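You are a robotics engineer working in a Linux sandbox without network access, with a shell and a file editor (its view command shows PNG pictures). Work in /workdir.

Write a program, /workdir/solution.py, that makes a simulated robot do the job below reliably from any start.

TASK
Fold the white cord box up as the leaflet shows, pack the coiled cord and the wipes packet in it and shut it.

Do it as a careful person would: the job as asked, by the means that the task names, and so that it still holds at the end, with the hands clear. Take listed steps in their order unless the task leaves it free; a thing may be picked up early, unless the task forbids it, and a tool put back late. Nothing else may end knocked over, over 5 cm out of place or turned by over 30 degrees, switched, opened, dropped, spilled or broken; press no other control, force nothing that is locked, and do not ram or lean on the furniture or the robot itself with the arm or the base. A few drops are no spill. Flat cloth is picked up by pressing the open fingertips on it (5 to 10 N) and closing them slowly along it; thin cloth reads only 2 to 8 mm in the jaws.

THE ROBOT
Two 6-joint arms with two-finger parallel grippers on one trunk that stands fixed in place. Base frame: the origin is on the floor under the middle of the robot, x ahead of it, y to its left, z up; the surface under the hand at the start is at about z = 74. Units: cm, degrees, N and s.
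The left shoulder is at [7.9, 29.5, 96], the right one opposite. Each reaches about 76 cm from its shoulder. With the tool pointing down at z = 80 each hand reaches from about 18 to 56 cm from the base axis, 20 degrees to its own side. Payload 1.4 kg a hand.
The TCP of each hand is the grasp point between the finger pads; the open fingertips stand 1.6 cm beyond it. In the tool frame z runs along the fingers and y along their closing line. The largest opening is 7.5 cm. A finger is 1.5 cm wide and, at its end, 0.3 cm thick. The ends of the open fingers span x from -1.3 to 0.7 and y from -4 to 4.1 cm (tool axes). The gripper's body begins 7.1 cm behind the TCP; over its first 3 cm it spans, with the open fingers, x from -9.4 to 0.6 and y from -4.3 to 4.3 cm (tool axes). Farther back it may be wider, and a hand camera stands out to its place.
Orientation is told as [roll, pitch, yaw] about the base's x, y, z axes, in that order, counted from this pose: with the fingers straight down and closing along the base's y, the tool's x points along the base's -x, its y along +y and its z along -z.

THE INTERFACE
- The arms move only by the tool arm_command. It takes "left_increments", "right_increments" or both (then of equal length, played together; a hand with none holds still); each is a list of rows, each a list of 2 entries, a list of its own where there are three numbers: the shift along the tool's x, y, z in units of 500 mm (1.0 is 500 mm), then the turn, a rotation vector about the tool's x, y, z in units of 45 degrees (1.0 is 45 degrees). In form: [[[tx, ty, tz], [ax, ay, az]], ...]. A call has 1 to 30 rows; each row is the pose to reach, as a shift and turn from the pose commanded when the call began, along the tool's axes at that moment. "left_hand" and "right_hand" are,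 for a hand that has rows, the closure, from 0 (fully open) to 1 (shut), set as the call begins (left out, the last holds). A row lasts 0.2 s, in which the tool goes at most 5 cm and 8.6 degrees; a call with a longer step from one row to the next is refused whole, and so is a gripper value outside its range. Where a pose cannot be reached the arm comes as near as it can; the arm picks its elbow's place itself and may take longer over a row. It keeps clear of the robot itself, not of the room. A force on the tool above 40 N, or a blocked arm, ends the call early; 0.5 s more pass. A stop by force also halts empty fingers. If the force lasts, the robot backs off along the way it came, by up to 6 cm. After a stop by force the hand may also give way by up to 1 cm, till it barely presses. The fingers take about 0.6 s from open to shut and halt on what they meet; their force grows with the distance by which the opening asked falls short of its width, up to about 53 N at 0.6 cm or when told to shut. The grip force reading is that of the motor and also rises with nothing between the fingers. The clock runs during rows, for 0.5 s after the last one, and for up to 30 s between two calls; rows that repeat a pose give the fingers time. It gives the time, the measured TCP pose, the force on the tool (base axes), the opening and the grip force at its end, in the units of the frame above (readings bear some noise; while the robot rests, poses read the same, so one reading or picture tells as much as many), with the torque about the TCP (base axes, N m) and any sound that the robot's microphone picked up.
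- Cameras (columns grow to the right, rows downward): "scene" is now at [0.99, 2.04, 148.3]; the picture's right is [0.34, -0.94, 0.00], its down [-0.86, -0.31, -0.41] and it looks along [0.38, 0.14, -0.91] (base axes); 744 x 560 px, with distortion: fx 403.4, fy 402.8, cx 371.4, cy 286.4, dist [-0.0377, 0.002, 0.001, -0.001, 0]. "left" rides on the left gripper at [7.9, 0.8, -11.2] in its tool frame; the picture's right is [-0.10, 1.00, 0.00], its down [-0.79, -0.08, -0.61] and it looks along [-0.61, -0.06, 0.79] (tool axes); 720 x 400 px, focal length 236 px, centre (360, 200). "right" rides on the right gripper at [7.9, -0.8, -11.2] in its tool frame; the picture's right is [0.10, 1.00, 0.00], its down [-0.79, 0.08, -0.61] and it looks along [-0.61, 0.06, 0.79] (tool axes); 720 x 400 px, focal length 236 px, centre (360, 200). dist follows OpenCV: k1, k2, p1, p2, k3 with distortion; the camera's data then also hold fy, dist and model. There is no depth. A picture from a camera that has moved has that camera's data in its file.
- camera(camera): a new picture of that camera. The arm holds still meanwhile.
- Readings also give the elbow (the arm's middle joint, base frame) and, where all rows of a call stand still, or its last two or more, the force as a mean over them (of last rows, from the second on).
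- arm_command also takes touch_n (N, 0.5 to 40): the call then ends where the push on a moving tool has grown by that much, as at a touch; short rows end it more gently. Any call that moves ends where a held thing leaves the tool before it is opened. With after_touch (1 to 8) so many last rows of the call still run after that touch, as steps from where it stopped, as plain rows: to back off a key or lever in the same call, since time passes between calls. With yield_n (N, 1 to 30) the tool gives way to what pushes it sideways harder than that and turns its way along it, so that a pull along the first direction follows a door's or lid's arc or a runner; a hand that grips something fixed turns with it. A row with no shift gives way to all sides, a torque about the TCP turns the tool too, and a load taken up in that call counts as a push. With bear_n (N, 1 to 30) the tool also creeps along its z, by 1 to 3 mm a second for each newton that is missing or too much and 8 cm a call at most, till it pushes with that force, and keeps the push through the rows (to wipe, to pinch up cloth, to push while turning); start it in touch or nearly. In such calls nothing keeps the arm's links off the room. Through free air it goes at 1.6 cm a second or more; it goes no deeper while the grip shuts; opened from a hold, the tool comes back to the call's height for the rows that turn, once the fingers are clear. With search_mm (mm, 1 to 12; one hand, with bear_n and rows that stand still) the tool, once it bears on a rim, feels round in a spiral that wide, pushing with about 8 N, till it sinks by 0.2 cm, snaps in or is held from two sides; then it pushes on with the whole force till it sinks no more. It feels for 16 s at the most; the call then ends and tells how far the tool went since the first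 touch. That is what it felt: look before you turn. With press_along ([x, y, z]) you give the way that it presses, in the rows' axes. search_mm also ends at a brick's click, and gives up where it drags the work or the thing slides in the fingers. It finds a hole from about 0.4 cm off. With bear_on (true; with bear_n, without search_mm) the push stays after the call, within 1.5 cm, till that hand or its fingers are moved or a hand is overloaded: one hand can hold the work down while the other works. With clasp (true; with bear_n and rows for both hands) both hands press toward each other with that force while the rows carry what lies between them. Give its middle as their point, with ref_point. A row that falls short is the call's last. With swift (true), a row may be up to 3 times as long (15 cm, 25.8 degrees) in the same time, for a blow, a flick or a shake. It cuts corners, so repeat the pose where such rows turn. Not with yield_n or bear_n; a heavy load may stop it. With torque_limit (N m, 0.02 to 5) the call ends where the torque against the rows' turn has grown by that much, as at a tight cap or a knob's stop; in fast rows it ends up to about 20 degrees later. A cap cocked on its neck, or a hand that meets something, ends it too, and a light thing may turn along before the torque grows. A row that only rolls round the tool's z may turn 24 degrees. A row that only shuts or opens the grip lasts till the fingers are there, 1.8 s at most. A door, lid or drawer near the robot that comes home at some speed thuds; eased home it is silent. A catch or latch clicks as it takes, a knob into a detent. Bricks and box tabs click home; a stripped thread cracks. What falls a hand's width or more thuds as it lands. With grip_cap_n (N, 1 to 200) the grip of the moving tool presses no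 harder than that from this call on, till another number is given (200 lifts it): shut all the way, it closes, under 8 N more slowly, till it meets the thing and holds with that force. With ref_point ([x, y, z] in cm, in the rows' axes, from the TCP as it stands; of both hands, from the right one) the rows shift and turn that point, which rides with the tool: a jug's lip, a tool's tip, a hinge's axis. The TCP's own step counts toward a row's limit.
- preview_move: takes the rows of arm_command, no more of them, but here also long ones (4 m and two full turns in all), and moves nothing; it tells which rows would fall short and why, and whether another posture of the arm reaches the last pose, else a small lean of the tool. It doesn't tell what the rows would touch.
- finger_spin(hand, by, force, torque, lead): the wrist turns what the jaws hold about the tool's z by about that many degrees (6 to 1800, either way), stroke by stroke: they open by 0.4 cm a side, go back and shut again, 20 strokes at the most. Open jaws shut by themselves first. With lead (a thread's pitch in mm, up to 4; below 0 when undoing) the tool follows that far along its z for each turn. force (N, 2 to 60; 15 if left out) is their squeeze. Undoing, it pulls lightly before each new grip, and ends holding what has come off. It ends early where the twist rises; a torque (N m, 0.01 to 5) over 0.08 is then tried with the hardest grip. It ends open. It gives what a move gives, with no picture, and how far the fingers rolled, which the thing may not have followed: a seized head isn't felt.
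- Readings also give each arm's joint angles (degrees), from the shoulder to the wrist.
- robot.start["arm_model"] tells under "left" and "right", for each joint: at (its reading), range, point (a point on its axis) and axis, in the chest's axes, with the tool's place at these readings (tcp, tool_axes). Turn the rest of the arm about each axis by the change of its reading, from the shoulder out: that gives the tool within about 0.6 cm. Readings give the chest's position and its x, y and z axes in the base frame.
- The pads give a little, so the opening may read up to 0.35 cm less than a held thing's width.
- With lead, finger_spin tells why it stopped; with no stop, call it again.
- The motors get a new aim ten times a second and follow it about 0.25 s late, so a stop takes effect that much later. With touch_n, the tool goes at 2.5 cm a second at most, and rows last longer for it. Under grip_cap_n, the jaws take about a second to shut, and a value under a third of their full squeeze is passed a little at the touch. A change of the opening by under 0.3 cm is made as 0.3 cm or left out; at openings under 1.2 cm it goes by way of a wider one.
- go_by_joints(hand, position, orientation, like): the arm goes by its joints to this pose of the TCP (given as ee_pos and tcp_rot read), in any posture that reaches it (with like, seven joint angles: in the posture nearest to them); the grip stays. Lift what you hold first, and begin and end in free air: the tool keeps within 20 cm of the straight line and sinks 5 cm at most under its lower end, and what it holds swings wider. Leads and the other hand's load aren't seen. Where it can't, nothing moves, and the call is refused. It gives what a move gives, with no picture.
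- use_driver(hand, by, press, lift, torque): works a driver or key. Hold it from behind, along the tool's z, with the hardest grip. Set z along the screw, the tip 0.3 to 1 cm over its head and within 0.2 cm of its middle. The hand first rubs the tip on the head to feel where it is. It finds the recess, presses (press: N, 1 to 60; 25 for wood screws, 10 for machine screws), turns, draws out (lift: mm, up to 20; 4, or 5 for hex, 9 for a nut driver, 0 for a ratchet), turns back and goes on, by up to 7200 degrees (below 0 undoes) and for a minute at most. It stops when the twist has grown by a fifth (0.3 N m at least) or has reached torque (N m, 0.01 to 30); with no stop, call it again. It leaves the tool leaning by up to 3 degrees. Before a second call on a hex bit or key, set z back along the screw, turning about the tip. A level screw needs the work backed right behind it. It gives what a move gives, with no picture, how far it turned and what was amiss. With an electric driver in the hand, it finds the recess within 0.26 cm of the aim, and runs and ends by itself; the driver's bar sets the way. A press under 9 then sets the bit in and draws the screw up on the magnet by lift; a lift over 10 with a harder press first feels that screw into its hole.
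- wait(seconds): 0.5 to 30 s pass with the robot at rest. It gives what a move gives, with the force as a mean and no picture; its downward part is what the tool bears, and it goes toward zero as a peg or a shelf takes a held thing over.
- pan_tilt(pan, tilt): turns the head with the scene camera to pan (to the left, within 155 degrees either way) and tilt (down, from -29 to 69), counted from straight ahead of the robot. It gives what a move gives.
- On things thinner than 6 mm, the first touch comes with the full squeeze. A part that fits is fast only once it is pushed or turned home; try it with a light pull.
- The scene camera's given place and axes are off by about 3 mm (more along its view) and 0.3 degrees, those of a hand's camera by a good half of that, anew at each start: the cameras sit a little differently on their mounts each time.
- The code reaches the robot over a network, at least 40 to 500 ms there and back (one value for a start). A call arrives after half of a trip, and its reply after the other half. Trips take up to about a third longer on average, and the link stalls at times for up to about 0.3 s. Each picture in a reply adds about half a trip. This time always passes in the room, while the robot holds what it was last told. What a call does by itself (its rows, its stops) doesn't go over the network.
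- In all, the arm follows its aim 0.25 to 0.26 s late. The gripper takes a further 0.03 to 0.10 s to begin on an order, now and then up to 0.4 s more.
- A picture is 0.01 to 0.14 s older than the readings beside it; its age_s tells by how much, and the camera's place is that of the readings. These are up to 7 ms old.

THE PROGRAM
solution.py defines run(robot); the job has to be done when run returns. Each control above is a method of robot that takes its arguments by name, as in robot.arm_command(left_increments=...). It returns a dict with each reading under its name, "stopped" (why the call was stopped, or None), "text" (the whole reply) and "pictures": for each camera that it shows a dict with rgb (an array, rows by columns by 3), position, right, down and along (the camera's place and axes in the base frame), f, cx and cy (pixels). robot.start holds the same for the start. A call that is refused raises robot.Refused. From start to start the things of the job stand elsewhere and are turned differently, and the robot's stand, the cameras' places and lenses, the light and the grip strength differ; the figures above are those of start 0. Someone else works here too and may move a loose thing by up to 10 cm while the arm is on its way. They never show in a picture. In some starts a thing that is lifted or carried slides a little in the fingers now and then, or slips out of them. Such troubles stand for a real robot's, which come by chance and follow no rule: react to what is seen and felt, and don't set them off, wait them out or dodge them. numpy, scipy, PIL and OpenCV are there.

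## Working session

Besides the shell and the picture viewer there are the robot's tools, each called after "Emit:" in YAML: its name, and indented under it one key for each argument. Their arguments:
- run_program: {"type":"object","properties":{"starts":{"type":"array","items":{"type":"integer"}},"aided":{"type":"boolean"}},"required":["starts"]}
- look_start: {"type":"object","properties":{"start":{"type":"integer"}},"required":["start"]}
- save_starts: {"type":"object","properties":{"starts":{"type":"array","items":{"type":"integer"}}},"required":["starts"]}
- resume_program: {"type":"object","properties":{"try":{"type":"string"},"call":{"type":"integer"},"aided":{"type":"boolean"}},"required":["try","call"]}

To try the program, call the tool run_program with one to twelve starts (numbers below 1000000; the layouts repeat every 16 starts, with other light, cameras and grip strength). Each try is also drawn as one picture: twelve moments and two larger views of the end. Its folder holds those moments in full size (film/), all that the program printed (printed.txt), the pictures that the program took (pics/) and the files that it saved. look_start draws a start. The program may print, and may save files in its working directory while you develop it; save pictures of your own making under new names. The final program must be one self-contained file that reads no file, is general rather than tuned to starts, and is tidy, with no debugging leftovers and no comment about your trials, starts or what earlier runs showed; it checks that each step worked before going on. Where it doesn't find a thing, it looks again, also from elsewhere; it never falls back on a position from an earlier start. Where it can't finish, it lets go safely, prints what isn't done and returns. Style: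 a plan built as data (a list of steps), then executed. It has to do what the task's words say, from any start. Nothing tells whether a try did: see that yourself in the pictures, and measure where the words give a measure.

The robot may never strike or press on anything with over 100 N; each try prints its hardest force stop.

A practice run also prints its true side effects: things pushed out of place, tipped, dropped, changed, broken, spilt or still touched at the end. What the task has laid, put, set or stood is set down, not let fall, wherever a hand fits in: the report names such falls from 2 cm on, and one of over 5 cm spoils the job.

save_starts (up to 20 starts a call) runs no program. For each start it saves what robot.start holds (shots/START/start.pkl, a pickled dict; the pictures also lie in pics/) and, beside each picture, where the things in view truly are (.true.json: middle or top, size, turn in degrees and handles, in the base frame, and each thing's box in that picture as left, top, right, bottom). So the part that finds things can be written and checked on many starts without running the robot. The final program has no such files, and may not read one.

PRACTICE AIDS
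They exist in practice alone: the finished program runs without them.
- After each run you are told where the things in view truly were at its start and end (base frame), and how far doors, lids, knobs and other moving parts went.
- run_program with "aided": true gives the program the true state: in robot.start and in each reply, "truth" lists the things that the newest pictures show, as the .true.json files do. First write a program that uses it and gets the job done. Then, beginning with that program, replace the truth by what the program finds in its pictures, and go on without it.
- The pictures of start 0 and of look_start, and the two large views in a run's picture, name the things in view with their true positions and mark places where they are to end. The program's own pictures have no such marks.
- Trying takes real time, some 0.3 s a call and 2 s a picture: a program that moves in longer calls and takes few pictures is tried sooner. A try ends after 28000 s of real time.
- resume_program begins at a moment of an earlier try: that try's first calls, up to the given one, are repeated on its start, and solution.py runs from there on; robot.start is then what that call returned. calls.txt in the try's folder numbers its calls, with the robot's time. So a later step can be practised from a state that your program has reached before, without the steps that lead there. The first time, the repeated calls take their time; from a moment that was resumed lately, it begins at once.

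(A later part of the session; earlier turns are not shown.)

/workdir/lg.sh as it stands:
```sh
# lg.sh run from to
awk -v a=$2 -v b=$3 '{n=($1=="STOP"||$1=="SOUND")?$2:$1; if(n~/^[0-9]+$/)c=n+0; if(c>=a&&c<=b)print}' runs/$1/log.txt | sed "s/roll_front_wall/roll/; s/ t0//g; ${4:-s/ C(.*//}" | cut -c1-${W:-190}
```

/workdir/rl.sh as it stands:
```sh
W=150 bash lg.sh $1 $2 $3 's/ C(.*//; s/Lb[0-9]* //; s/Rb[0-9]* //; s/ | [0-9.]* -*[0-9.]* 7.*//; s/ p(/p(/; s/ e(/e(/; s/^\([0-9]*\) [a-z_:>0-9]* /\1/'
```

Emit:
run_program:
  starts: [0,1,6,9,10,14]
  aided: true

```text
start 0: the program ran to its end; ended at 1275 s after 683 calls; force stops 0; side effects: none; picture: runs/064_start0/film.png
truly, at the start (base frame, cm): white cord box middle [41.3, 10.5, 74.1], turned -25.0 degrees; coiled cord middle [23.4, 23.4, 74.8], turned -84.0 degrees; white cord box inside top [41.4, 10.6, 74.3], turned -25.0 degrees; wipes packet middle [29.8, -12.3, 74.8], turned -50.0 degrees; white cord box inner wall middle [35.4, -2.2, 74.1], turned to 0.0 degrees (shut 90.0, open 0.0); white cord box wall top middle [36.5, 0.2, 74.1], turned to -0.0 degrees (shut 90.0, open 0.0); white cord box left back ear middle [35.2, 22.8, 74.1], turned to 0.0 degrees (shut 90.0, open 0.0); white cord box left front ear middle [27.8, 7.0, 74.1], turned to -0.0 degrees (shut 90.0, open 0.0); white cord box front wall middle [37.7, 2.7, 74.1], turned to -0.0 degrees (shut 90.0, open 0.0); white cord box left side middle [31.5, 15.0, 74.1], turned to -0.0 degrees (shut 90.0, open 0.0); white cord box left lid wing middle [39.7, 30.0, 74.1], turned to 0.0 degrees (shut 90.0, open 0.0); white cord box back wall middle [44.9, 18.3, 74.1], turned to -0.0 degrees (shut 90.0, open 0.0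); white cord box lid middle [48.3, 25.7, 74.1], turned to -0.0 degrees (shut 90.0, open 0.0); white cord box right front ear middle [47.3, -2.1, 74.1], turned to -0.0 degrees (shut 90.0, open 0.0); white cord box lid flap middle [51.6, 32.6, 74.1], turned to 0.0 degrees (shut 90.0, open 0.0); white cord box right back ear middle [54.7, 13.7, 74.1], turned to 0.0 degrees (shut 90.0, open 0.0)
truly, at the end (base frame, cm): white cord box middle [32.4, 2.6, 74.1], turned 2.0 degrees; coiled cord middle [35.6, 3.5, 75.1], turned 170.0 degrees; white cord box inside top [32.4, 2.7, 74.3], turned 2.0 degrees; wipes packet middle [27.7, 2.5, 75.1], turned 93.0 degrees; white cord box lid flap middle [31.9, 20.5, 86.4], turned to 70.5 degrees (shut 90.0, open 0.0); orange patch cord middle [29.3, -41.0, 74.2]; white cord box lid middle [32.0, 16.8, 80.9], turned to 0.2 degrees (shut 90.0, open 0.0); white cord box left lid wing middle [24.1, 15.7, 82.4], turned to 90.1 degrees (shut 90.0, open 0.0); white cord box right lid wing middle [40.1, 16.1, 82.4], turned to 87.6 degrees (shut 90.0, open 0.0); orange plug middle [42.9, -38.6, 74.5], turned -90.0 degrees; orange plug middle [42.9, -43.4, 74.5], turned -90.0 degrees; blue patch cord middle [28.9, -50.4, 74.2]; blue plug middle [42.5, -48.0, 74.5], turned -90.0 degrees; blue plug middle [42.5, -52.8, 74.5], turned -90.0 degrees; white cord box back wall middle [32.2, 10.6, 75.7], turned to 40.3 degrees (shut 90.0, open 0.0); white cord box left back ear middle [26.5, 8.3, 76.5], turned to 90.5 degrees (shut 90.0, open 0.0)
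truly, parts that move: white cord box inner wall turns from 90 (shut) to 0 (open) degrees: 0 at the start, 0 to 104.2 on the way, 93.8 at the end; white cord box wall top turns from 90 (shut) to 0 (open) degrees: -0 at the start, -0 to 97.7 on the way, 85.3 at the end; white cord box left back ear turns from 90 (shut) to 0 (open) degrees: 0 at the start, -8.4 to 163 on the way, 90.5 at the end; white cord box left front ear turns from 90 (shut) to 0 (open) degrees: -0 at the start, -8.4 to 162 on the way, 89.6 at the end; white cord box front wall turns from 90 (shut) to 0 (open) degrees: -0 at the start, -0 to 92.5 on the way, 89.4 at the end; white cord box left side turns from 90 (shut) to 0 (open) degrees: -0 at the start, -0.2 to 138.6 on the way, 89 at the end; white cord box left lid wing turns from 90 (shut) to 0 (open) degrees: 0 at the start, 0 to 152.6 on the way, 90.1 at the end; white cord box back wall turns from 90 (shut) to 0 (open) degrees: -0 at the start, -10.2 to 90.5 on the way, 40.3 at the end
Could not shut the lid: the lid stands open.
  at call 592 Lb91 B41 Lw90 Rw88 P68 | 32.4 3.5 74.1 y90.9 t0
Could not shut the lid: the lid stands open.
  at call 640 Lb91 B40 Lw90 Rw88 P70 | 32.4 3.0 74.1 y90.9 t0
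Could not shut the lid: the lid stands open.
  at call 683 Lb90 B40 Lw90 Rw88 P70 | 32.4 2.6 74.1 y91.8 t0
calls 683 Lb90 B40 Lw90 Rw88 P70 | 32.4 2.6 74.1 y91.8 t0 C(35.6 3.5 75.1 y170 t0) W(27.7 2.5 75.1 y93 t0) [(370, 'click, click')]

start 1: the program ran to its end; ended at 720 s after 435 calls; force stops 0; side effects: cord box front is still touched; cord box inner is still touched; picture: runs/064_start1/film.png
truly, at the start (base frame, cm): white cord box middle [40.3, -8.0, 74.1], turned -82.0 degrees; coiled cord middle [55.3, 22.2, 74.8], turned 104.0 degrees; white cord box inside top [40.4, -7.9, 74.3], turned -82.0 degrees; wipes packet middle [39.9, -31.7, 74.8], turned -30.0 degrees; white cord box right front ear middle [33.0, -19.8, 74.1], turned to -0.0 degrees (shut 90.0, open 0.0); white cord box left front ear middle [30.0, 1.5, 74.1], turned to -0.0 degrees (shut 90.0, open 0.0); white cord box left side middle [38.7, 2.7, 74.1], turned to 0.0 degrees (shut 90.0, open 0.0); white cord box right side middle [41.8, -18.6, 74.1], turned to -0.0 degrees (shut 90.0, open 0.0); white cord box front wall middle [31.7, -9.2, 74.1], turned to -0.0 degrees (shut 90.0, open 0.0); white cord box wall top middle [29.0, -9.5, 74.1], turned to -0.0 degrees (shut 90.0, open 0.0); white cord box inner wall middle [26.4, -9.9, 74.1], turned to -0.0 degrees (shut 90.0, open 0.0); white cord box left back ear middle [47.2, 3.9, 74.1], turned to 0.0 degrees (shut 90.0, open 0.0); white cord box right back ear middle [50.2, -17.4, 74.1], turned to 0.0 degrees (shut 90.0, open 0.0); white cord box back wall middle [48.8, -6.7, 74.1], turned to -0.0 degrees (shut 90.0, open 0.0); white cord box left lid wing middle [55.7, 4.0, 74.1], turned to 0.0 degrees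 (shut 90.0, open 0.0); orange patch cord middle [39.3, -46.0, 74.2]
truly, at the end (base frame, cm): white cord box middle [29.1, -32.6, 92.9], turned 0.0 degrees; coiled cord middle [46.6, 40.9, 74.8], turned 74.0 degrees; white cord box inside top [29.1, -32.3, 92.9], turned 0.0 degrees; wipes packet middle [52.4, -26.6, 74.8], turned -1.0 degrees; white cord box front wall middle [29.2, -35.8, 98.9], turned to 85.8 degrees (shut 90.0, open 0.0); white cord box wall top middle [29.3, -34.1, 100.8], turned to 39.9 degrees (shut 90.0, open 0.0); white cord box inner wall middle [29.2, -33.7, 98.6], turned to 101.9 degrees (shut 90.0, open 0.0); white cord box right front ear middle [34.8, -35.5, 98.5], turned to 89.3 degrees (shut 90.0, open 0.0); white cord box left front ear middle [23.7, -35.4, 98.8], turned to 89.3 degrees (shut 90.0, open 0.0); white cord box right side middle [37.6, -31.0, 94.4], turned to 88.5 degrees (shut 90.0, open 0.0); white cord box left side middle [20.7, -31.0, 94.9], turned to 88.5 degrees (shut 90.0, open 0.0); white cord box left back ear middle [23.2, -26.5, 91.0], turned to 90.1 degrees (shut 90.0, open 0.0); white cord box right back ear middle [34.9, -26.0, 90.1], turned to 73.3 degrees (shut 90.0, open 0.0); white cord box back wall middle [28.9, -26.1, 87.2], turned to -0.3 degrees (shut 90.0, open 0.0); white cord box lid middle [28.7, -20.0, 81.9], turned to 0.4 degrees (shut 90.0, open 0.0); white cord box right lid wing middle [38.4, -19.8, 81.4], turned to 1.0 degrees (shut 90.0, open 0.0)
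truly, parts that move: white cord box right front ear turns from 90 (shut) to 0 (open) degrees: -0 at the start, -7.6 to 157 on the way, 89.3 at the end; white cord box left front ear turns from 90 (shut) to 0 (open) degrees: -0 at the start, -0.1 to 163.6 on the way, 89.3 at the end; white cord box left side turns from 90 (shut) to 0 (open) degrees: 0 at the start, -0.2 to 134.2 on the way, 88.5 at the end; white cord box right side turns from 90 (shut) to 0 (open) degrees: -0 at the start, -0 to 138.2 on the way, 88.5 at the end; white cord box front wall turns from 90 (shut) to 0 (open) degrees: -0 at the start, -0.2 to 94.1 on the way, 85.8 at the end; white cord box wall top turns from 90 (shut) to 0 (open) degrees: -0 at the start, -0 to 98.1 on the way, 39.9 at the end; white cord box inner wall turns from 90 (shut) to 0 (open) degrees: -0 at the start, -0 to 134.4 on the way, 101.9 at the end; white cord box left back ear turns from 90 (shut) to 0 (open) degrees: 0 at the start, -0.1 to 162.7 on the way, 90.1 at the end
Could not roll the front wall over the ears: the fingertip is not under the front wall.
  at call 320 Lf85 Lb91 Rb91 | 31.5 1.1 74.2 y89.1 t0
Could not roll the front wall over the ears: the box is not to be seen.
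  at call 425 Ls88 Rs88 Lf89 Rf89 Lb90 Rb73 F86 T40 I102 | 29.1 -32.7 93.1 y90.4 t42
Could not roll the front wall over the ears: the box is not to be seen.
  at call 435 Ls88 Rs88 Lf89 Rf89 Lb90 Rb73 F86 T40 I102 | 29.0 -32.6 92.9 y90.3 t41
calls 435 Ls88 Rs88 Lf89 Rf89 Lb90 Rb73 F86 T40 I102 | 29.0 -32.6 92.9 y90.3 t41 C(46.6 40.9 74.8 y74 t0) W(52.4 -26.6 74.8 y-1 t0) None

start 6: the program ran to its end; ended at 1279 s after 641 calls; force stops 0; side effects: none; picture: runs/064_start6/film.png
truly, at the start (base frame, cm): white cord box middle [44.5, -0.5, 74.1], turned -84.0 degrees; coiled cord middle [49.1, 23.3, 74.8], turned -87.0 degrees; white cord box inside top [44.7, -0.5, 74.3], turned -84.0 degrees; wipes packet middle [49.2, -22.5, 74.8], turned 90.0 degrees; white cord box right front ear middle [36.9, -12.2, 74.1], turned to -0.0 degrees (shut 90.0, open 0.0); white cord box inner wall middle [30.6, -2.1, 74.1], turned to -0.0 degrees (shut 90.0, open 0.0); white cord box wall top middle [33.3, -1.8, 74.1], turned to -0.0 degrees (shut 90.0, open 0.0); white cord box front wall middle [35.9, -1.5, 74.1], turned to -0.0 degrees (shut 90.0, open 0.0); white cord box right side middle [45.7, -11.3, 74.1], turned to 0.0 degrees (shut 90.0, open 0.0); white cord box left front ear middle [34.6, 9.2, 74.1], turned to -0.0 degrees (shut 90.0, open 0.0); white cord box right back ear middle [54.2, -10.3, 74.1], turned to 0.0 degrees (shut 90.0, open 0.0); white cord box left side middle [43.4, 10.2, 74.1], turned to 0.0 degrees (shut 90.0, open 0.0); white cord box back wall middle [53.1, 0.4, 74.1], turned to -0.0 degrees (shut 90.0, open 0.0); white cord box left back ear middle [51.9, 11.1, 74.1], turned to 0.0 degrees (shut 90.0, open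 0.0); white cord box right lid wing middle [62.5, -8.3, 74.1], turned to 0.0 degrees (shut 90.0, open 0.0); white cord box lid middle [61.1, 1.3, 74.1], turned to -0.0 degrees (shut 90.0, open 0.0)
truly, at the end (base frame, cm): white cord box middle [37.7, 7.2, 74.1], turned 0.0 degrees; coiled cord middle [41.5, 7.2, 75.1], turned 164.0 degrees; wipes packet middle [33.0, 6.8, 75.1], turned 89.0 degrees; orange patch cord middle [44.3, -46.0, 74.2]; white cord box back wall middle [37.7, 13.6, 76.5], turned to 86.1 degrees (shut 90.0, open 0.0); white cord box lid middle [37.7, 8.2, 80.1], turned to 81.0 degrees (shut 90.0, open 0.0); white cord box left lid wing middle [29.8, 7.6, 78.5], turned to 89.6 degrees (shut 90.0, open 0.0); blue patch cord middle [43.9, -55.4, 74.2]; white cord box left side middle [29.3, 7.3, 76.5], turned to 88.9 degrees (shut 90.0, open 0.0); white cord box right lid wing middle [45.7, 7.5, 78.5], turned to 87.3 degrees (shut 90.0, open 0.0); orange plug middle [57.9, -43.6, 74.5], turned -90.0 degrees; white cord box lid flap middle [37.7, 2.2, 79.5], turned to 92.9 degrees (shut 90.0, open 0.0); white cord box right side middle [46.2, 7.2, 76.5], turned to 88.9 degrees (shut 90.0, open 0.0); orange plug middle [57.9, -48.4, 74.5], turned -90.0 degrees; white cord box wall top middle [37.7, 1.2, 78.9], turned to 81.9 degrees (shut 90.0, open 0.0); blue plug middle [57.5, -53.0, 74.5], turned -90.0 degrees
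truly, parts that move: white cord box right front ear turns from 90 (shut) to 0 (open) degrees: -0 at the start, -7.6 to 157.8 on the way, 89.6 at the end; white cord box inner wall turns from 90 (shut) to 0 (open) degrees: -0 at the start, -0 to 105.1 on the way, 97.1 at the end; white cord box wall top turns from 90 (shut) to 0 (open) degrees: -0 at the start, -0 to 97.5 on the way, 81.9 at the end; white cord box front wall turns from 90 (shut) to 0 (open) degrees: -0 at the start, -0.1 to 92.8 on the way, 89.4 at the end; white cord box right side turns from 90 (shut) to 0 (open) degrees: 0 at the start, 0 to 138.2 on the way, 88.9 at the end; white cord box left front ear turns from 90 (shut) to 0 (open) degrees: -0 at the start, -7.8 to 162 on the way, 89.6 at the end; white cord box right back ear turns from 90 (shut) to 0 (open) degrees: 0 at the start, -7.6 to 161.8 on the way, 89.2 at the end; white cord box left side turns from 90 (shut) to 0 (open) degrees: 0 at the start, -0.2 to 138.2 on the way, 88.9 at the end
Could not roll the front wall over the ears: the inner wall rests at 12 degrees.
  at call 385 Lf90 Lb91 F90 T78 I101 | 38.1 -0.7 74.2 y89.1 t0
Could not shut the lid: the box is not to be seen.
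  at call 631 Ls89 Rs89 T82 B86 D81 Lw90 Rw87 P93 | 37.7 7.2 74.1 y89.7 t0
Could not shut the lid: the box is not to be seen.
  at call 641 Ls89 Rs89 T82 B86 D81 Lw90 Rw87 P93 | 37.7 7.2 74.1 y89.7 t0
calls 641 Ls89 Rs89 T82 B86 D81 Lw90 Rw87 P93 | 37.7 7.2 74.1 y89.7 t0 C(41.5 7.2 75.1 y164 t0) W(33.0 6.8 75.1 y89 t0) [(393, 'click, click')]

start 9: the program ran to its end; ended at 1267 s after 656 calls; force stops 0; side effects: none; picture: runs/064_start9/film.png
truly, at the start (base frame, cm): white cord box middle [29.4, 15.6, 74.1], turned -108.0 degrees; coiled cord middle [49.0, 33.3, 74.8], turned -151.0 degrees; white cord box inside top [29.6, 15.5, 74.3], turned -108.0 degrees; wipes packet middle [22.5, -16.3, 74.8], turned -30.0 degrees; white cord box right side middle [26.0, 5.4, 74.1], turned to 0.0 degrees (shut 90.0, open 0.0); white cord box right back ear middle [34.1, 2.7, 74.1], turned to 0.0 degrees (shut 90.0, open 0.0); white cord box right front ear middle [17.6, 8.2, 74.1], turned to -0.0 degrees (shut 90.0, open 0.0); white cord box left front ear middle [24.4, 28.6, 74.1], turned to -0.0 degrees (shut 90.0, open 0.0); white cord box right lid wing middle [42.5, 1.0, 74.1], turned to 0.0 degrees (shut 90.0, open 0.0); white cord box left side middle [32.8, 25.8, 74.1], turned to -0.0 degrees (shut 90.0, open 0.0); white cord box back wall middle [37.6, 12.8, 74.1], turned to -0.0 degrees (shut 90.0, open 0.0); white cord box front wall middle [21.2, 18.3, 74.1], turned to -0.0 degrees (shut 90.0, open 0.0); white cord box left back ear middle [40.9, 23.1, 74.1], turned to 0.0 degrees (shut 90.0, open 0.0); white cord box lid middle [45.3, 10.3, 74.1], turned to -0.0 degrees (shut 90.0, open 0.0); white cord box wall top middle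 [18.7, 19.1, 74.1], turned to -0.0 degrees (shut 90.0, open 0.0); white cord box inner wall middle [16.1, 20.0, 74.1], turned to -0.0 degrees (shut 90.0, open 0.0)
truly, at the end (base frame, cm): coiled cord middle [35.6, 3.1, 75.1], turned 158.0 degrees; white cord box inside top [32.2, 3.2, 74.3], turned -1.0 degrees; wipes packet middle [27.6, 2.9, 75.1], turned 89.0 degrees; orange patch cord middle [29.3, -31.0, 74.2]; blue patch cord middle [28.9, -40.4, 74.2]; blue plug middle [42.5, -38.0, 74.5], turned -90.0 degrees; orange plug middle [42.9, -33.4, 74.5], turned -90.0 degrees; orange plug middle [42.9, -28.6, 74.5], turned -90.0 degrees; blue plug middle [42.5, -42.8, 74.5], turned -90.0 degrees; teal plug middle [42.9, -47.4, 74.5], turned -90.0 degrees; light source middle [56.8, -41.0, 78.6], turned -90.0 degrees; white cord box back wall middle [32.3, 9.4, 76.5], turned to 87.7 degrees (shut 90.0, open 0.0); white cord box left back ear middle [26.5, 9.0, 76.5], turned to 89.4 degrees (shut 90.0, open 0.0); white cord box lid middle [32.2, 3.7, 78.6], turned to 95.0 degrees (shut 90.0, open 0.0); white cord box wall top middle [32.2, -2.9, 78.9], turned to 82.3 degrees (shut 90.0, open 0.0); green plug middle [42.5, -61.6, 74.5], turned -90.0 degrees
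truly, parts that move: white cord box right side turns from 90 (shut) to 0 (open) degrees: 0 at the start, 0 to 140.4 on the way, 89.8 at the end; white cord box right back ear turns from 90 (shut) to 0 (open) degrees: 0 at the start, -12.4 to 164.5 on the way, 89.3 at the end; white cord box right front ear turns from 90 (shut) to 0 (open) degrees: -0 at the start, -12.4 to 157.2 on the way, 89.6 at the end; white cord box left front ear turns from 90 (shut) to 0 (open) degrees: -0 at the start, -18.1 to 163.6 on the way, 89.6 at the end; white cord box right lid wing turns from 90 (shut) to 0 (open) degrees: 0 at the start, 0 to 148.7 on the way, 87.8 at the end; white cord box left side turns from 90 (shut) to 0 (open) degrees: -0 at the start, -0.2 to 142.6 on the way, 89.8 at the end; white cord box back wall turns from 90 (shut) to 0 (open) degrees: -0 at the start, -8.6 to 90.5 on the way, 87.7 at the end; white cord box front wall turns from 90 (shut) to 0 (open) degrees: -0 at the start, -0 to 91.6 on the way, 89.4 at the end
Could not shut the lid: the lid stands open.
  at call 594 T82 B86 D82 Lw89 P93 | 32.2 3.0 74.1 y89.1 t0
The box is folded, packed and shut.
calls 656 F89 T82 B88 D95 C(35.6 3.1 75.1 y158 t0) W(27.6 2.9 75.1 y89 t0) [(376, 'click, click')]

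start 10: the program ran to its end; ended at 748 s after 420 calls; force stops 0; side effects: none; picture: runs/064_start10/film.png
truly, at the start (base frame, cm): white cord box middle [36.4, -3.4, 74.1], turned -107.0 degrees; coiled cord middle [42.6, 20.0, 74.8], turned -80.0 degrees; white cord box inside top [36.6, -3.4, 74.3], turned -107.0 degrees; wipes packet middle [38.6, -26.6, 74.8], turned -45.0 degrees; white cord box left front ear middle [31.0, 9.4, 74.1], turned to -0.0 degrees (shut 90.0, open 0.0); white cord box right side middle [33.3, -13.7, 74.1], turned to -0.0 degrees (shut 90.0, open 0.0); white cord box left side middle [39.5, 6.9, 74.1], turned to -0.0 degrees (shut 90.0, open 0.0); white cord box right back ear middle [41.6, -16.1, 74.1], turned to 0.0 degrees (shut 90.0, open 0.0); white cord box front wall middle [28.1, -0.9, 74.1], turned to -0.0 degrees (shut 90.0, open 0.0); white cord box wall top middle [25.6, -0.2, 74.1], turned to -0.0 degrees (shut 90.0, open 0.0); white cord box inner wall middle [23.0, 0.6, 74.1], turned to 0.0 degrees (shut 90.0, open 0.0); white cord box right front ear middle [24.9, -11.2, 74.1], turned to -0.0 degrees (shut 90.0, open 0.0); white cord box left back ear middle [47.7, 4.5, 74.1], turned to 0.0 degrees (shut 90.0, open 0.0); white cord box right lid wing middle [50.0, -17.5, 74.1], turned to 0.0 degrees (shut 90.0, open 0.0); white cord box back wall middle [44.7, -5.8, 74.1], turned to -0.0 degrees (shut 90.0, open 0.0); white cord box lid middle [52.4, -8.1, 74.1], turned to -0.0 degrees (shut 90.0, open 0.0)
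truly, at the end (base frame, cm): white cord box middle [32.7, 5.0, 74.2], turned 4.0 degrees; coiled cord middle [47.7, 39.4, 74.8], turned -105.0 degrees; white cord box inside top [32.7, 5.2, 74.3], turned 4.0 degrees; wipes packet middle [53.2, -27.4, 74.8], turned 0.0 degrees; white cord box lid flap middle [31.0, 29.3, 74.2], turned to 1.4 degrees (shut 90.0, open 0.0); orange patch cord middle [29.3, -46.0, 74.2]; white cord box lid middle [31.5, 21.7, 74.2], turned to 0.2 degrees (shut 90.0, open 0.0); orange plug middle [42.9, -43.6, 74.5], turned -90.0 degrees; white cord box left lid wing middle [21.9, 21.3, 74.2], turned to 0.9 degrees (shut 90.0, open 0.0); white cord box right lid wing middle [41.2, 22.6, 74.2], turned to 1.0 degrees (shut 90.0, open 0.0); orange plug middle [42.9, -48.4, 74.5], turned -90.0 degrees; blue patch cord middle [28.9, -55.4, 74.2]; blue plug middle [42.5, -53.0, 74.5], turned -90.0 degrees; white cord box back wall middle [32.1, 13.6, 74.2], turned to -0.1 degrees (shut 90.0, open 0.0); white cord box left back ear middle [26.0, 10.5, 77.0], turned to 90.4 degrees (shut 90.0, open 0.0); white cord box right back ear middle [38.3, 11.5, 76.8], turned to 87.2 degrees (shut 90.0, open 0.0)
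truly, parts that move: white cord box left front ear turns from 90 (shut) to 0 (open) degrees: -0 at the start, -12.8 to 163.5 on the way, 73.1 at the end; white cord box right side turns from 90 (shut) to 0 (open) degrees: -0 at the start, -0 to 138.2 on the way, 82.3 at the end; white cord box left side turns from 90 (shut) to 0 (open) degrees: -0 at the start, -0.2 to 140.6 on the way, 78.9 at the end; white cord box right back ear turns from 90 (shut) to 0 (open) degrees: 0 at the start, -7.6 to 159.1 on the way, 87.2 at the end; white cord box front wall turns from 90 (shut) to 0 (open) degrees: -0 at the start, -0 to 92.5 on the way, 37.5 at the end; white cord box wall top turns from 90 (shut) to 0 (open) degrees: -0 at the start, -0 to 97.6 on the way, 49.4 at the end; white cord box inner wall turns from 90 (shut) to 0 (open) degrees: 0 at the start, 0 to 109.8 on the way, 50.6 at the end; white cord box right front ear turns from 90 (shut) to 0 (open) degrees: -0 at the start, -7.6 to 156.8 on the way, 80.1 at the end
Could not click the tabs home: the box has been moved.
  at call 393 Lb90 Rb87 F52 T56 I59 | 32.6 2.6 74.2 y90.9 t0
Could not click the tabs home: the wall is not between the fingers.
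  at call 416 Ls79 Rs82 Lb90 Rb87 T49 I51 | 32.7 5.0 74.2 y94.0 t0
Could not click the tabs home: the box has been moved.
  at call 420 Ls79 Lb90 Rb87 T49 | 32.7 5.0 74.2 y93.9 t0
calls 420 Ls79 Lb90 Rb87 T49 | 32.7 5.0 74.2 y93.9 t0 C(47.7 39.4 74.8 y-105 t0) W(53.2 -27.4 74.8 y0 t0) None

start 14: the program ran to its end; ended at 995 s after 504 calls; force stops 0; side effects: none; picture: runs/064_start14/film.png
truly, at the start (base frame, cm): white cord box middle [28.1, 5.0, 74.1], turned -97.0 degrees; coiled cord middle [41.5, 25.6, 74.8], turned 137.0 degrees; white cord box inside top [28.2, 5.0, 74.3], turned -97.0 degrees; wipes packet middle [34.0, -15.7, 74.8], turned -133.0 degrees; white cord box right side middle [26.7, -5.7, 74.1], turned to 0.0 degrees (shut 90.0, open 0.0); white cord box right back ear middle [35.2, -6.7, 74.1], turned to 0.0 degrees (shut 90.0, open 0.0); white cord box right front ear middle [17.9, -4.5, 74.1], turned to -0.0 degrees (shut 90.0, open 0.0); white cord box back wall middle [36.6, 3.9, 74.1], turned to -0.0 degrees (shut 90.0, open 0.0); white cord box front wall middle [19.5, 6.1, 74.1], turned to -0.0 degrees (shut 90.0, open 0.0); white cord box wall top middle [16.8, 6.4, 74.1], turned to -0.0 degrees (shut 90.0, open 0.0); white cord box right lid wing middle [43.7, -6.8, 74.1], turned to 0.0 degrees (shut 90.0, open 0.0); white cord box left side middle [29.4, 15.7, 74.1], turned to 0.0 degrees (shut 90.0, open 0.0); white cord box inner wall middle [14.2, 6.8, 74.1], turned to -0.0 degrees (shut 90.0, open 0.0); white cord box left back ear middle [37.9, 14.6, 74.1], turned to 0.0 degrees (shut 90.0, open 0.0); white cord box left front ear middle [20.7, 16.8, 74.1], turned to -0.0 degrees (shut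 90.0, open 0.0); white cord box lid middle [44.7, 2.9, 74.1], turned to -0.0 degrees (shut 90.0, open 0.0)
truly, at the end (base frame, cm): white cord box middle [33.1, 6.4, 74.2], turned 11.0 degrees; coiled cord middle [46.9, 41.9, 74.8], turned 70.0 degrees; white cord box inside top [33.1, 6.6, 74.3], turned 11.0 degrees; wipes packet middle [52.5, -18.0, 74.8], turned 180.0 degrees; orange patch cord middle [29.3, -36.0, 74.2]; orange plug middle [42.9, -33.6, 74.5], turned -90.0 degrees; orange plug middle [42.9, -38.4, 74.5], turned -90.0 degrees; blue patch cord middle [28.9, -45.4, 74.2]; blue plug middle [42.5, -43.0, 74.5], turned -90.0 degrees; blue plug middle [42.5, -47.8, 74.5], turned -90.0 degrees; white cord box lid flap middle [28.5, 30.3, 74.2], turned to 0.5 degrees (shut 90.0, open 0.0); teal plug middle [42.9, -52.4, 74.5], turned -90.0 degrees; white cord box lid middle [29.9, 22.8, 74.2], turned to -0.3 degrees (shut 90.0, open 0.0); white cord box right lid wing middle [39.4, 24.9, 74.2], turned to 0.9 degrees (shut 90.0, open 0.0); white cord box left lid wing middle [20.4, 21.2, 74.2], turned to 0.6 degrees (shut 90.0, open 0.0); light source middle [56.8, -46.0, 78.6], turned -90.0 degrees
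truly, parts that move: white cord box right side turns from 90 (shut) to 0 (open) degrees: 0 at the start, 0 to 141.4 on the way, 84.6 at the end; white cord box right back ear turns from 90 (shut) to 0 (open) degrees: 0 at the start, -14.4 to 162.5 on the way, 84 at the end; white cord box right front ear turns from 90 (shut) to 0 (open) degrees: -0 at the start, -14.4 to 152.7 on the way, 86.4 at the end; white cord box back wall turns from 90 (shut) to 0 (open) degrees: -0 at the start, -9.4 to 11.2 on the way, -0.2 at the end; white cord box front wall turns from 90 (shut) to 0 (open) degrees: -0 at the start, -0 to 92.2 on the way, 40.7 at the end; white cord box wall top turns from 90 (shut) to 0 (open) degrees: -0 at the start, -0 to 97.5 on the way, 57.1 at the end; white cord box right lid wing turns from 90 (shut) to 0 (open) degrees: 0 at the start, 0 to 1 on the way, 0.9 at the end; white cord box left side turns from 90 (shut) to 0 (open) degrees: 0 at the start, -0.2 to 138.7 on the way, 82.9 at the end
Could not roll the front wall over the ears: the inner wall rests at 14 degrees.
  at call 393 I8 | 33.2 2.6 74.2 y0.0 t0
Could not roll the front wall over the ears: the inner wall rests at 29 degrees.
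  at call 471 T55 | 32.8 -0.3 74.2 y0.0 t0
Could not roll the front wall over the ears: a move was cut short: right hand out of reach, approached as far as the arm can: row 1 (row 1: the arm would meet the other arm; short by 1.8 cm and 3.0 degrees).
  at call 504 Rb84 | 33.1 6.4 74.2 y0.0 t0
calls 504 Rb84 | 33.1 6.4 74.2 y0.0 t0 W(52.5 -18.0 74.8 y180 t0) None
```

```bash
cd /workdir && echo S10; bash rl.sh 064_start10 372 391 | cut -c1-100; echo S14; bash rl.sh 064_start14 374 392 | cut -c1-100; echo S1;  bash rl.sh 064_start1 398 420 | cut -c1-100
```

```text
S10
372 r(0.2 5.9 2.5)e(0.2 -0.1 0.0)p(0 0 0) w0.86 | Ls88 Rs88 Lf90 Rf90 F90 T70 I110
373 r(0.2 5.6 2.6)e(0.2 -0.5 0.1)p(0 0 0) w2.97 | Ls88 Rs88 Lf89 Rf89 F86 T66 I77
374 r(0.2 5.7 7.9)e(0.2 -0.4 -0.1)p(0 0 0) w2.97 | Ls86 Rs86 Lf87 Rf86 F59 T55 I59
375 r(-1.3 35.2 24.3)e(0.3 0.2 -0.1)p(0 0 0) w2.97 | F54 T55 I59
376 LOC 32.6 0.5 y88.9 Ls84 Rs86 Lf85 Rf84 F55 T80 I96 || T55
==== end 11 True T55
==== step 12 click the tabs home call 376 t 1047
377 r(-0.3 6.0 7.9)e(-0.3 0.1 -0.1)p(0 0 0) w0.00 | Ls85 Rs85 Lf87 Rf86 F54 T55 I59
378 LOC 32.6 0.5 y88.8 Ls84 Rs86 Lf85 Rf84 F55 T80 I96 || Ls85 Rs85 Lf87 Rf86 Lb91 Rb87 F54 T55 I59
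379 r(-0.5 6.0 6.0)e(-0.5 0.1 0.1)p(0 0 0) w0.00 | Ls85 Rs85 Lf87 Rf86 F54 T55 I59
380 r(0.3 5.8 5.7)e(0.3 -0.1 -0.2)p(0 0 0) w0.00 | Ls85 Rs85 Lf87 Rf86 F54 T55 I59
381 r(-0.0 5.7 6.0)e(-0.0 -0.2 0.1)p(0 0 0) w0.00 | Ls85 Rs85 Lf87 Rf86 F54 T55 I59
382 r(0.0 6.1 6.0)e(0.0 0.2 0.1)p(0 0 0) w0.00 | Ls85 Rs85 Lf87 Rf86 F54 T55 I59
383 r(0.2 5.7 5.9)e(0.2 -0.2 0.0)p(0 0 0) w0.00 | Ls85 Rs85 Lf87 Rf86 F54 T55 I59
384 r(-0.1 6.0 5.9)e(-0.1 0.1 -0.0)p(0 0 0) w0.00 | Ls85 Rs85 Lf87 Rf86 F54 T55 I59
385 r(-0.2 6.2 4.6)e(-0.2 0.3 -0.5)p(0 0 -15) w0.00 | Ls90 Rs90 Lf88 Rf88 F51 T60 I62
386 r(-2.0 10.6 -0.0)e(-2.0 4.7 -5.1)p(0 0 -27) w0.00 | Ls85 Rs85 Lf91 Rf89 F52 T56 I59
387 r(-0.7 7.2 2.9)e(-0.7 1.3 -2.2)p(0 0 0) w0.00 | Ls84 Rs85 Lf91 Rf89 F52 T56 I59
388 r(0.6 5.9 8.0)e(0.6 -0.0 -0.0)p(0 0 0) w0.00 | Ls84 Rs85 Lf91 Rf89 F52 T56 I59
389 r(-4.4 6.4 8.6)e(0.1 0.5 0.1)p(0 0 0) w4.00 | Ls84 Rs85 Lf91 Rf89 F52 T56 I59
390 LOC 32.3 2.9 y91.0 Ls84 Rs85 Lf85 Rf84 F53 T80 I96 || Ls84 Rs85 Lf91 Rf89 Lb90 Rb87 F52 T56 I59
## Could not click the tabs home: the box has been moved.
391 r(-4.4 8.4 8.6)e(0.1 -0.2 -0.0)p(0 0 0) w6.01 | Ls84 Rs85 Lf91 Rf89 F52 T56 I59
S14
374 l(-3.8 34.7 24.2)e(-0.1 0.1 -0.1)p(0 0 0) w0.00 r(0.3 5.1 2.8) e(0.3 -0.2 0.3) p(0 0 0) w2.24 | 
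375 r(-0.4 5.6 2.2)e(-0.4 0.2 -0.3)p(-0 -0 -1) w2.24 | Ls83 Rs82 Lf89 Rf84 F53 T44 I12
376 r(0.2 5.3 2.5)e(0.2 -0.1 0.0)p(0 -0 1) w2.24 | Ls83 Rs82 Lf89 Rf84 F53 T44 I12
377 r(0.2 5.3 2.8)e(0.2 -0.5 0.3)p(0 -0 1) w1.24 | Ls83 Rs82 Lf89 Rf84 F59 T36 I9
378 r(0.1 5.5 2.6)e(0.1 -0.2 0.1)p(0 0 0) w1.24 | Ls83 Rs82 Lf89 Rf84 F58 T37 I9
379 r(0.1 5.5 2.6)e(0.1 -0.2 0.1)p(0 1 0) w1.26 | Ls83 Rs82 Lf89 Rf84 F58 T38 I9
380 r(0.1 5.4 2.7)e(0.1 -0.3 0.2)p(0 1 -1) w1.26 | Ls83 Rs82 Lf89 Rf84 F58 T38 I10
381 r(0.1 5.7 2.5)e(0.1 -0.1 0.0)p(0 1 -1) w1.28 | Ls83 Rs82 Lf89 Rf84 F57 T38 I10
 STOP 382 stopped in row 1 (right hand): the held thing left the tool; the commanded pose is now the
382 r(0.6 5.4 3.1)e(0.6 -0.6 0.6)p(0 1 -1) w0.80 | Ls83 Rs81 Lf89 Rf87 F69 T22 I8
383 l(-3.8 34.8 24.3)e(-0.0 0.2 -0.0)p(0 0 0) w0.00 r(0.6 5.6 3.1) e(0.6 -0.4 0.6) p(0 1 -1) w0.80 |
384 r(0.4 5.6 3.0)e(0.4 -0.4 0.5)p(-0 1 -2) w0.84 | Ls83 Rs81 Lf89 Rf87 F67 T24 I8
385 r(0.4 5.8 2.9)e(0.4 -0.2 0.4)p(-1 1 -3) w0.88 | Ls83 Rs81 Lf89 Rf87 F66 T25 I8
386 r(0.3 5.8 2.8)e(0.3 -0.3 0.3)p(-1 1 -6) w0.90 | Ls83 Rs81 Lf89 Rf87 F65 T26 I8
387 r(0.2 5.8 2.8)e(0.2 -0.2 0.3)p(-2 1 -8) w0.92 | Ls83 Rs81 Lf89 Rf87 F64 T27 I8
388 r(0.4 5.7 2.9)e(0.4 -0.3 0.4)p(0 0 0) w0.92 | Ls83 Rs81 Lf89 Rf87 F64 T27 I8
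389 r(-0.1 6.2 2.3)e(-0.1 0.2 -0.2)p(0 0 0) w3.04 | Ls83 Rs81 Lf89 Rf87 F53 T28 I8
390 r(0.2 5.9 7.9)e(0.2 -0.2 -0.1)p(0 0 0) w3.04 | Ls83 Rs81 Lf89 Rf87 F53 T28 I8
391 r(0.2 35.4 24.4)e(0.7 0.1 0.0)p(0 0 0) w3.04 | I8
392 LOC 33.3 2.3 y87.6 Ls82 Rs82 Lf85 Rf83 F55 T60 I14 || I8
## Could not roll the front wall over the ears: the inner wall rests at 14 degrees.
S1
398 r(0.2 5.1 1.4)e(0.2 -0.4 0.3)p(-2 4 9) w3.33 | Ls90 Rs90 Lf89 Rf89 F87 T2 I133
399 r(0.2 5.0 1.4)e(0.2 -0.4 0.2)p(-2 4 9) w3.33 | Ls90 Rs90 Lf89 Rf89 F87 T2 I133
400 r(0.2 5.1 1.3)e(0.2 -0.4 0.2)p(-2 4 8) w3.31 | Ls90 Rs90 Lf89 Rf89 F87 T2 I134
401 r(0.1 5.1 1.3)e(0.1 -0.4 0.2)p(-2 4 7) w3.31 | Ls90 Rs90 Lf89 Rf89 F87 T2 I134
402 r(0.3 5.0 1.3)e(0.3 -0.5 0.1)p(0 0 0) w3.31 | Ls90 Rs90 Lf89 Rf89 F87 I134
403 l(-1.7 0.4 0.5)e(-0.5 0.0 0.2)p(0 0 0) w0.00 | Ls90 Rs90 Lf89 Rf89 F87 T2 I134
 STOP 404 stopped in row 4 (right hand): the held thing left the tool; the commanded pose is now the
404 l(-1.1 2.7 4.2)e(0.1 -1.7 -3.0)p(0 0 0) w0.00 | Ls89 Rs89 Lf90 Rf90 F89 T33 I120 B-2
405 l(-0.7 4.2 7.4)e(0.5 -0.2 0.1)p(0 0 0) w0.00 r(0.0 5.7 0.9) e(0.0 0.2 -0.2) p(0 0 0) w2.67 | Ls8
406 l(-1.0 4.4 8.0)e(0.2 0.0 -0.0)p(0 0 0) w0.00 | Ls89 Rs89 Lf90 Rf90 F89 T34 I120 B-2
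407 l(-1.9 34.9 24.3)e(0.6 -0.2 -0.0)p(0 0 0) w0.00 | Ls89 Rs89 Lf90 Rf90 F88 T34 I119 B-2
 STOP 408 stopped in row 3 (right hand): the held thing left the tool; the commanded pose is now the
408 r(-0.1 5.4 1.8)e(-0.1 0.1 -0.7)p(0 0 0) w2.09 | Ls89 Rs89 Lf90 Rf90 F90 T40 I122
409 l(-2.5 35.2 24.2)e(-0.1 0.1 -0.1)p(0 0 0) w0.00 r(-0.0 5.4 2.3) e(-0.0 0.0 -0.2) p(0 0 0) w2.09 
410 r(0.2 6.0 2.4)e(0.2 0.2 -0.1)p(0 0 0) w1.42 | Ls89 Rs89 Lf90 Rf90 F90 T54 I118
411 r(-0.2 5.6 2.4)e(-0.2 -0.2 -0.1)p(-0 -0 -0) w1.42 | Ls89 Rs89 Lf90 Rf90 F90 T54 I118
412 r(-0.1 5.8 2.6)e(-0.1 0.0 0.1)p(0 -0 1) w1.42 | Ls89 Rs89 Lf90 Rf90 F90 T54 I118
413 r(-0.0 5.9 2.6)e(-0.0 -0.1 0.1)p(0 -0 1) w0.84 | Ls89 Rs89 Lf90 Rf90 F90 T60 I120
414 r(-0.1 6.0 2.5)e(-0.1 -0.0 0.0)p(0 0 0) w0.84 | Ls89 Rs89 Lf90 Rf90 F90 T60 I120
415 r(-0.1 6.1 2.5)e(-0.1 0.0 0.0)p(0 0 0) w2.87 | Ls88 Rs88 Lf89 Rf89 F88 T42 I109
416 r(0.3 5.8 7.9)e(0.3 -0.2 -0.1)p(0 0 0) w2.87 | Ls88 Rs88 Lf89 Rf89 F87 T42 I107
417 r(-1.9 34.9 24.4)e(0.6 0.0 0.0)p(0 0 0) w2.87 | Ls88 Rs88 Lf89 Rf89 F86 T40 I102 | 29.8 -32.6 93
## Could not roll the front wall over the ears: the box is not to be seen.
```

```bash
cd /workdir && echo S10; bash rl.sh 064_start10 342 371 | cut -c1-92; echo S14; bash rl.sh 064_start14 352 373 | cut -c1-92; echo S1;  bash rl.sh 064_start1 374 397 | cut -c1-92
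```

```text
S10
342 r(-0.1 5.3 4.2)e(-0.1 -0.2 0.7)p(0 0 -1) w5.81 | Ls90 Rs91 Lf93 Rf96 F81 T94 I12
343 r(-0.1 5.2 3.8)e(-0.1 -0.2 0.3)p(1 -0 -5) w5.83 | Ls91 Rs91 Lf94 Rf96 F82 T90 I20
344 r(0.1 5.4 3.5)e(0.1 -0.1 0.1)p(1 -0 -7) w5.83 | Ls91 Rs92 Lf95 Rf97 F83 T89 I24
345 r(0.0 5.4 3.3)e(0.0 -0.1 0.5)p(1 -0 -7) w5.83 | Ls91 Rs92 Lf94 Rf96 F83 T87 I29
346 r(-0.1 5.2 3.0)e(-0.1 -0.3 0.2)p(1 -0 -10) w5.81 | Ls91 Rs92 Lf94 Rf96 F84 T84 I36
347 r(0.1 5.4 2.5)e(0.1 -0.2 -0.3)p(1 0 -11) w5.83 | Ls91 Rs92 Lf93 Rf94 F84 T79 I47
348 r(0.1 6.0 1.4)e(0.1 0.4 -1.4)p(1 1 -11) w5.83 | Ls90 Rs90 Lf90 Rf90 F88 T97 I46
349 r(0.4 5.6 2.5)e(0.4 0.1 -0.3)p(1 2 -2) w5.83 | Ls90 Rs90 Lf90 Rf90 F87 T93 I36
351 r(0.4 5.3 3.1)e(0.4 -0.3 0.3)p(0 0 0) w5.83 | Ls89 Rs89 Lf89 Rf89 F86 T88 I33
352 r(0.2 4.5 2.7)e(0.2 -0.5 0.6)p(0 0 0) w3.83 | Ls90 Rs90 Lf90 Rf90 F87 T91 I36
353 r(0.1 4.6 2.1)e(0.1 -0.3 0.0)p(0 1 -3) w3.83 | Ls90 Rs90 Lf90 Rf90 F88 T95 I39
354 r(0.1 4.9 2.0)e(0.1 -0.0 -0.1)p(0 1 -3) w3.83 | Ls90 Rs90 Lf90 Rf90 F88 T96 I41
355 r(0.2 5.0 1.5)e(0.2 -0.1 0.0)p(0 1 -3) w3.34 | Ls90 Rs90 Lf90 Rf90 F88 T97 I48
356 r(0.2 5.2 1.1)e(0.2 -0.3 0.0)p(0 1 -3) w2.77 | Ls90 Rs90 Lf90 Rf90 F88 T98 I55
357 r(0.2 5.3 0.9)e(0.2 -0.2 -0.2)p(-0 1 -4) w2.75 | Ls90 Rs90 Lf90 Rf90 F89 T97 I59
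358 r(0.1 5.2 1.2)e(0.1 -0.3 0.1)p(-0 2 -1) w2.77 | Ls90 Rs90 Lf90 Rf90 F88 T97 I57
359 r(0.1 5.2 1.2)e(0.1 -0.2 0.1)p(-0 2 -1) w2.77 | Ls90 Rs90 Lf90 Rf90 F88 T97 I57
360 r(0.1 5.1 1.2)e(0.1 -0.4 0.1)p(0 0 0) w2.77 | Ls90 Rs90 Lf90 Rf90 F88 T97 I56
361 l(-1.4 0.5 0.4)e(-0.2 -0.0 0.1)p(0 0 0) w0.00 | Ls90 Rs90 Lf90 Rf90 F88 T97 I56
362 l(-0.9 4.4 7.2)e(0.4 -0.1 -0.1)p(0 0 0) w0.00 | Ls90 Rs90 Lf90 Rf90 F88 T97 I56
363 l(-0.9 4.5 8.1)e(0.3 -0.0 0.1)p(0 0 0) w0.00 | Ls90 Rs90 Lf90 Rf90 F88 T97 I56
364 l(-2.9 34.8 24.0)e(0.6 -0.2 -0.3)p(0 0 0) w0.00 | Ls90 Rs90 Lf90 Rf90 F88 T97 I56
365 r(0.0 5.0 2.7)e(0.0 -0.3 0.2)p(0 0 0) w2.22 | Ls89 Rs89 Lf90 Rf90 F88 T78 I81
366 r(-0.0 5.5 2.3)e(-0.0 0.2 -0.2)p(0 1 1) w2.20 | Ls89 Rs89 Lf90 Rf90 F88 T80 I79
367 r(-0.1 5.3 2.3)e(-0.1 -0.0 -0.2)p(0 0 0) w2.20 | Ls89 Rs89 Lf90 Rf90 F88 T80 I79
368 r(0.1 5.8 2.3)e(0.1 0.1 -0.2)p(0 0 0) w1.50 | Ls89 Rs89 Lf90 Rf90 F89 T76 I94 B3
369 r(-0.1 5.8 2.4)e(-0.1 0.0 -0.1)p(-0 0 -0) w1.50 | Ls89 Rs89 Lf90 Rf90 F89 T76 I94 B3
370 r(-0.1 6.2 2.3)e(-0.1 0.2 -0.2)p(-0 0 -0) w0.86 | Ls88 Rs88 Lf90 Rf90 F90 T71 I110
371 r(0.1 5.9 2.5)e(0.1 -0.1 0.0)p(-0 0 1) w0.86 | Ls88 Rs88 Lf90 Rf90 F90 T70 I110
S14
352 r(0.2 5.1 2.7)e(0.2 -0.4 -0.1)p(1 -1 -8) w5.84 | Ls92 Rs90 Lf94 Rf89 F86 T87 I37
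353 r(0.2 5.1 1.9)e(0.2 -0.5 -0.9)p(0 -0 -8) w5.84 | Ls90 Rs90 Lf89 Rf89 F88 T94 I34
354 r(0.3 4.9 2.8)e(0.3 -0.7 0.0)p(0 2 -0) w5.86 | Ls90 Rs90 Lf89 Rf89 F84 T87 I30
355 r(0.3 5.0 3.0)e(0.3 -0.5 0.2)p(0 3 1) w5.88 | Ls90 Rs90 Lf89 Rf89 F83 T85 I30
357 r(0.3 4.9 3.1)e(0.3 -0.7 0.3)p(0 0 0) w5.84 | Ls90 Rs90 Lf89 Rf89 F82 T86 I30
358 r(0.0 5.8 2.8)e(0.0 0.9 0.7)p(0 0 0) w3.64 | Ls83 Rs85 Lf89 Rf87 F70 T49 I14
359 r(-0.3 5.1 1.3)e(-0.3 0.1 -0.7)p(-0 -3 -3) w3.74 | Ls83 Rs84 Lf89 Rf88 F77 T45 I13
360 r(-0.0 5.1 1.8)e(-0.0 0.2 -0.3)p(-0 -1 1) w3.74 | Ls83 Rs84 Lf89 Rf88 F78 T45 I13
361 r(-0.1 5.0 1.9)e(-0.1 0.0 -0.1)p(-0 -1 1) w3.74 | Ls83 Rs84 Lf89 Rf88 F78 T44 I13
362 r(-0.2 5.3 1.5)e(-0.2 0.1 0.0)p(-0 -1 1) w3.32 | Ls83 Rs84 Lf89 Rf88 F78 T41 I11
363 r(-0.1 5.6 1.4)e(-0.1 0.2 0.3)p(-0 -1 1) w2.86 | Ls83 Rs84 Lf89 Rf88 F78 T36 I12
364 r(-0.2 6.1 1.2)e(-0.2 0.6 0.1)p(0 -2 -0) w2.88 | Ls83 Rs84 Lf89 Rf87 F71 T41 I14
365 r(-0.2 5.6 1.3)e(-0.2 0.2 0.2)p(0 -3 -1) w2.88 | Ls83 Rs84 Lf89 Rf87 F75 T38 I14
366 r(-0.1 5.7 1.3)e(-0.1 0.3 0.2)p(1 -4 -1) w2.88 | Ls83 Rs84 Lf89 Rf87 F75 T38 I14
367 r(-0.2 5.7 1.3)e(-0.2 0.3 0.2)p(0 -5 -3) w2.88 | Ls83 Rs84 Lf89 Rf87 F74 T38 I14
368 r(-0.2 6.0 1.3)e(-0.2 0.5 0.2)p(0 0 0) w2.90 | Ls83 Rs84 Lf89 Rf87 F72 T40 I14
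369 l(-1.7 0.8 0.4)e(-0.3 0.3 0.1)p(0 0 0) w0.00 | Ls83 Rs84 Lf89 Rf87 F70 T42 I14
370 l(-1.1 4.5 7.2)e(0.3 -0.0 -0.1)p(0 0 0) w0.00 | Ls83 Rs84 Lf89 Rf87 F68 T44 I14
371 l(-1.2 4.6 8.0)e(0.2 0.1 0.0)p(0 0 0) w0.00 | Ls83 Rs84 Lf89 Rf87 F68 T45 I14
372 l(-3.2 34.4 24.2)e(0.5 -0.2 -0.2)p(0 0 0) w0.00 | Ls83 Rs84 Lf89 Rf87 F67 T46 I14
 STOP 373 stopped in row 3 (right hand): the held thing left the tool; the commanded pose is
373 r(0.1 5.4 2.3)e(0.1 0.0 -0.2)p(0 0 0) w2.24 | Ls83 Rs82 Lf89 Rf84 F58 T44 I12
S1
374 r(-0.1 5.9 6.7)e(-0.1 -0.2 0.0)p(0 -1 -3) w5.80 | Ls80 Rs83 Lf92 Rf88 F76 T75 I5
375 r(-0.2 5.3 5.2)e(-0.2 -0.4 -0.1)p(0 -1 -3) w5.80 | Ls86 Rs87 Lf99 Rf92 F78 T87 I7
376 r(0.1 5.5 5.4)e(0.1 -0.2 0.0)p(1 0 -1) w5.80 | Ls86 Rs87 Lf98 Rf91 F78 T87 I7
377 r(-0.1 5.3 4.5)e(-0.1 -0.2 0.3)p(1 0 -1) w5.80 | Ls90 Rs90 Lf98 Rf91 F78 T95 I8
378 r(-0.0 5.3 4.4)e(-0.0 -0.2 0.2)p(1 0 -1) w5.80 | Ls90 Rs90 Lf98 Rf92 F78 T96 I9
379 r(-0.1 5.3 4.3)e(-0.1 -0.2 0.8)p(1 0 -1) w5.80 | Ls90 Rs90 Lf98 Rf92 F78 T94 I12
380 r(-0.1 5.2 3.9)e(-0.1 -0.3 0.5)p(1 -0 -6) w5.80 | Ls91 Rs90 Lf99 Rf93 F79 T90 I19
381 r(0.0 5.3 3.7)e(0.0 -0.2 0.2)p(2 -1 -9) w5.80 | Ls92 Rs91 Lf100 Rf94 F80 T88 I24
382 r(0.0 5.3 3.5)e(0.0 -0.2 0.7)p(2 -1 -9) w5.80 | Ls92 Rs91 Lf100 Rf94 F81 T85 I28
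383 r(-0.1 5.2 3.2)e(-0.1 -0.4 0.3)p(2 -1 -14) w5.80 | Ls92 Rs90 Lf100 Rf94 F83 T75 I43
384 r(-0.0 5.3 2.8)e(-0.0 -0.2 -0.0)p(2 -1 -16) w5.80 | Ls92 Rs88 Lf100 Rf91 F85 T62 I61
386 r(0.3 5.1 1.4)e(0.3 -0.4 -1.4)p(0 0 0) w5.83 | Ls89 Rs89 Lf89 Rf89 F84 T78 I49
387 r(0.3 4.6 1.3)e(0.3 -0.4 -0.7)p(0 0 0) w4.00 | Ls89 Rs89 Lf89 Rf89 F83 T52 I82
388 r(0.4 4.7 1.5)e(0.4 -0.2 -0.5)p(0 1 4) w3.97 | Ls89 Rs89 Lf89 Rf89 F83 T52 I82
389 r(0.4 4.7 1.6)e(0.4 -0.2 -0.5)p(-0 2 8) w3.97 | Ls89 Rs89 Lf89 Rf89 F83 T51 I83
390 r(0.4 4.7 1.6)e(0.4 -0.2 -0.4)p(-1 3 10) w3.97 | Ls89 Rs89 Lf89 Rf89 F83 T50 I84
391 r(0.4 4.7 1.7)e(0.4 -0.2 -0.4)p(-1 3 12) w3.94 | Ls89 Rs89 Lf89 Rf89 F83 T50 I84
392 r(0.3 4.9 1.5)e(0.3 -0.3 -0.0)p(-1 3 12) w3.62 | Ls89 Rs89 Lf89 Rf89 F84 T29 I107
393 r(0.3 4.9 1.6)e(0.3 -0.3 0.1)p(-1 3 11) w3.62 | Ls89 Rs89 Lf89 Rf89 F84 T28 I108
394 r(0.2 4.9 1.6)e(0.2 -0.3 0.1)p(-1 3 11) w3.60 | Ls89 Rs89 Lf89 Rf89 F84 T27 I109
395 r(0.2 5.0 1.5)e(0.2 -0.2 0.1)p(-2 4 10) w3.60 | Ls89 Rs89 Lf89 Rf89 F84 T27 I110
396 r(0.1 5.0 1.4)e(0.1 -0.2 -0.0)p(-2 4 10) w3.60 | Ls89 Rs89 Lf89 Rf89 F84 T26 I110
397 r(0.1 5.0 1.4)e(0.1 -0.5 0.3)p(-2 4 10) w3.36 | Ls89 Rs89 Lf89 Rf89 F87 T4 I132
```

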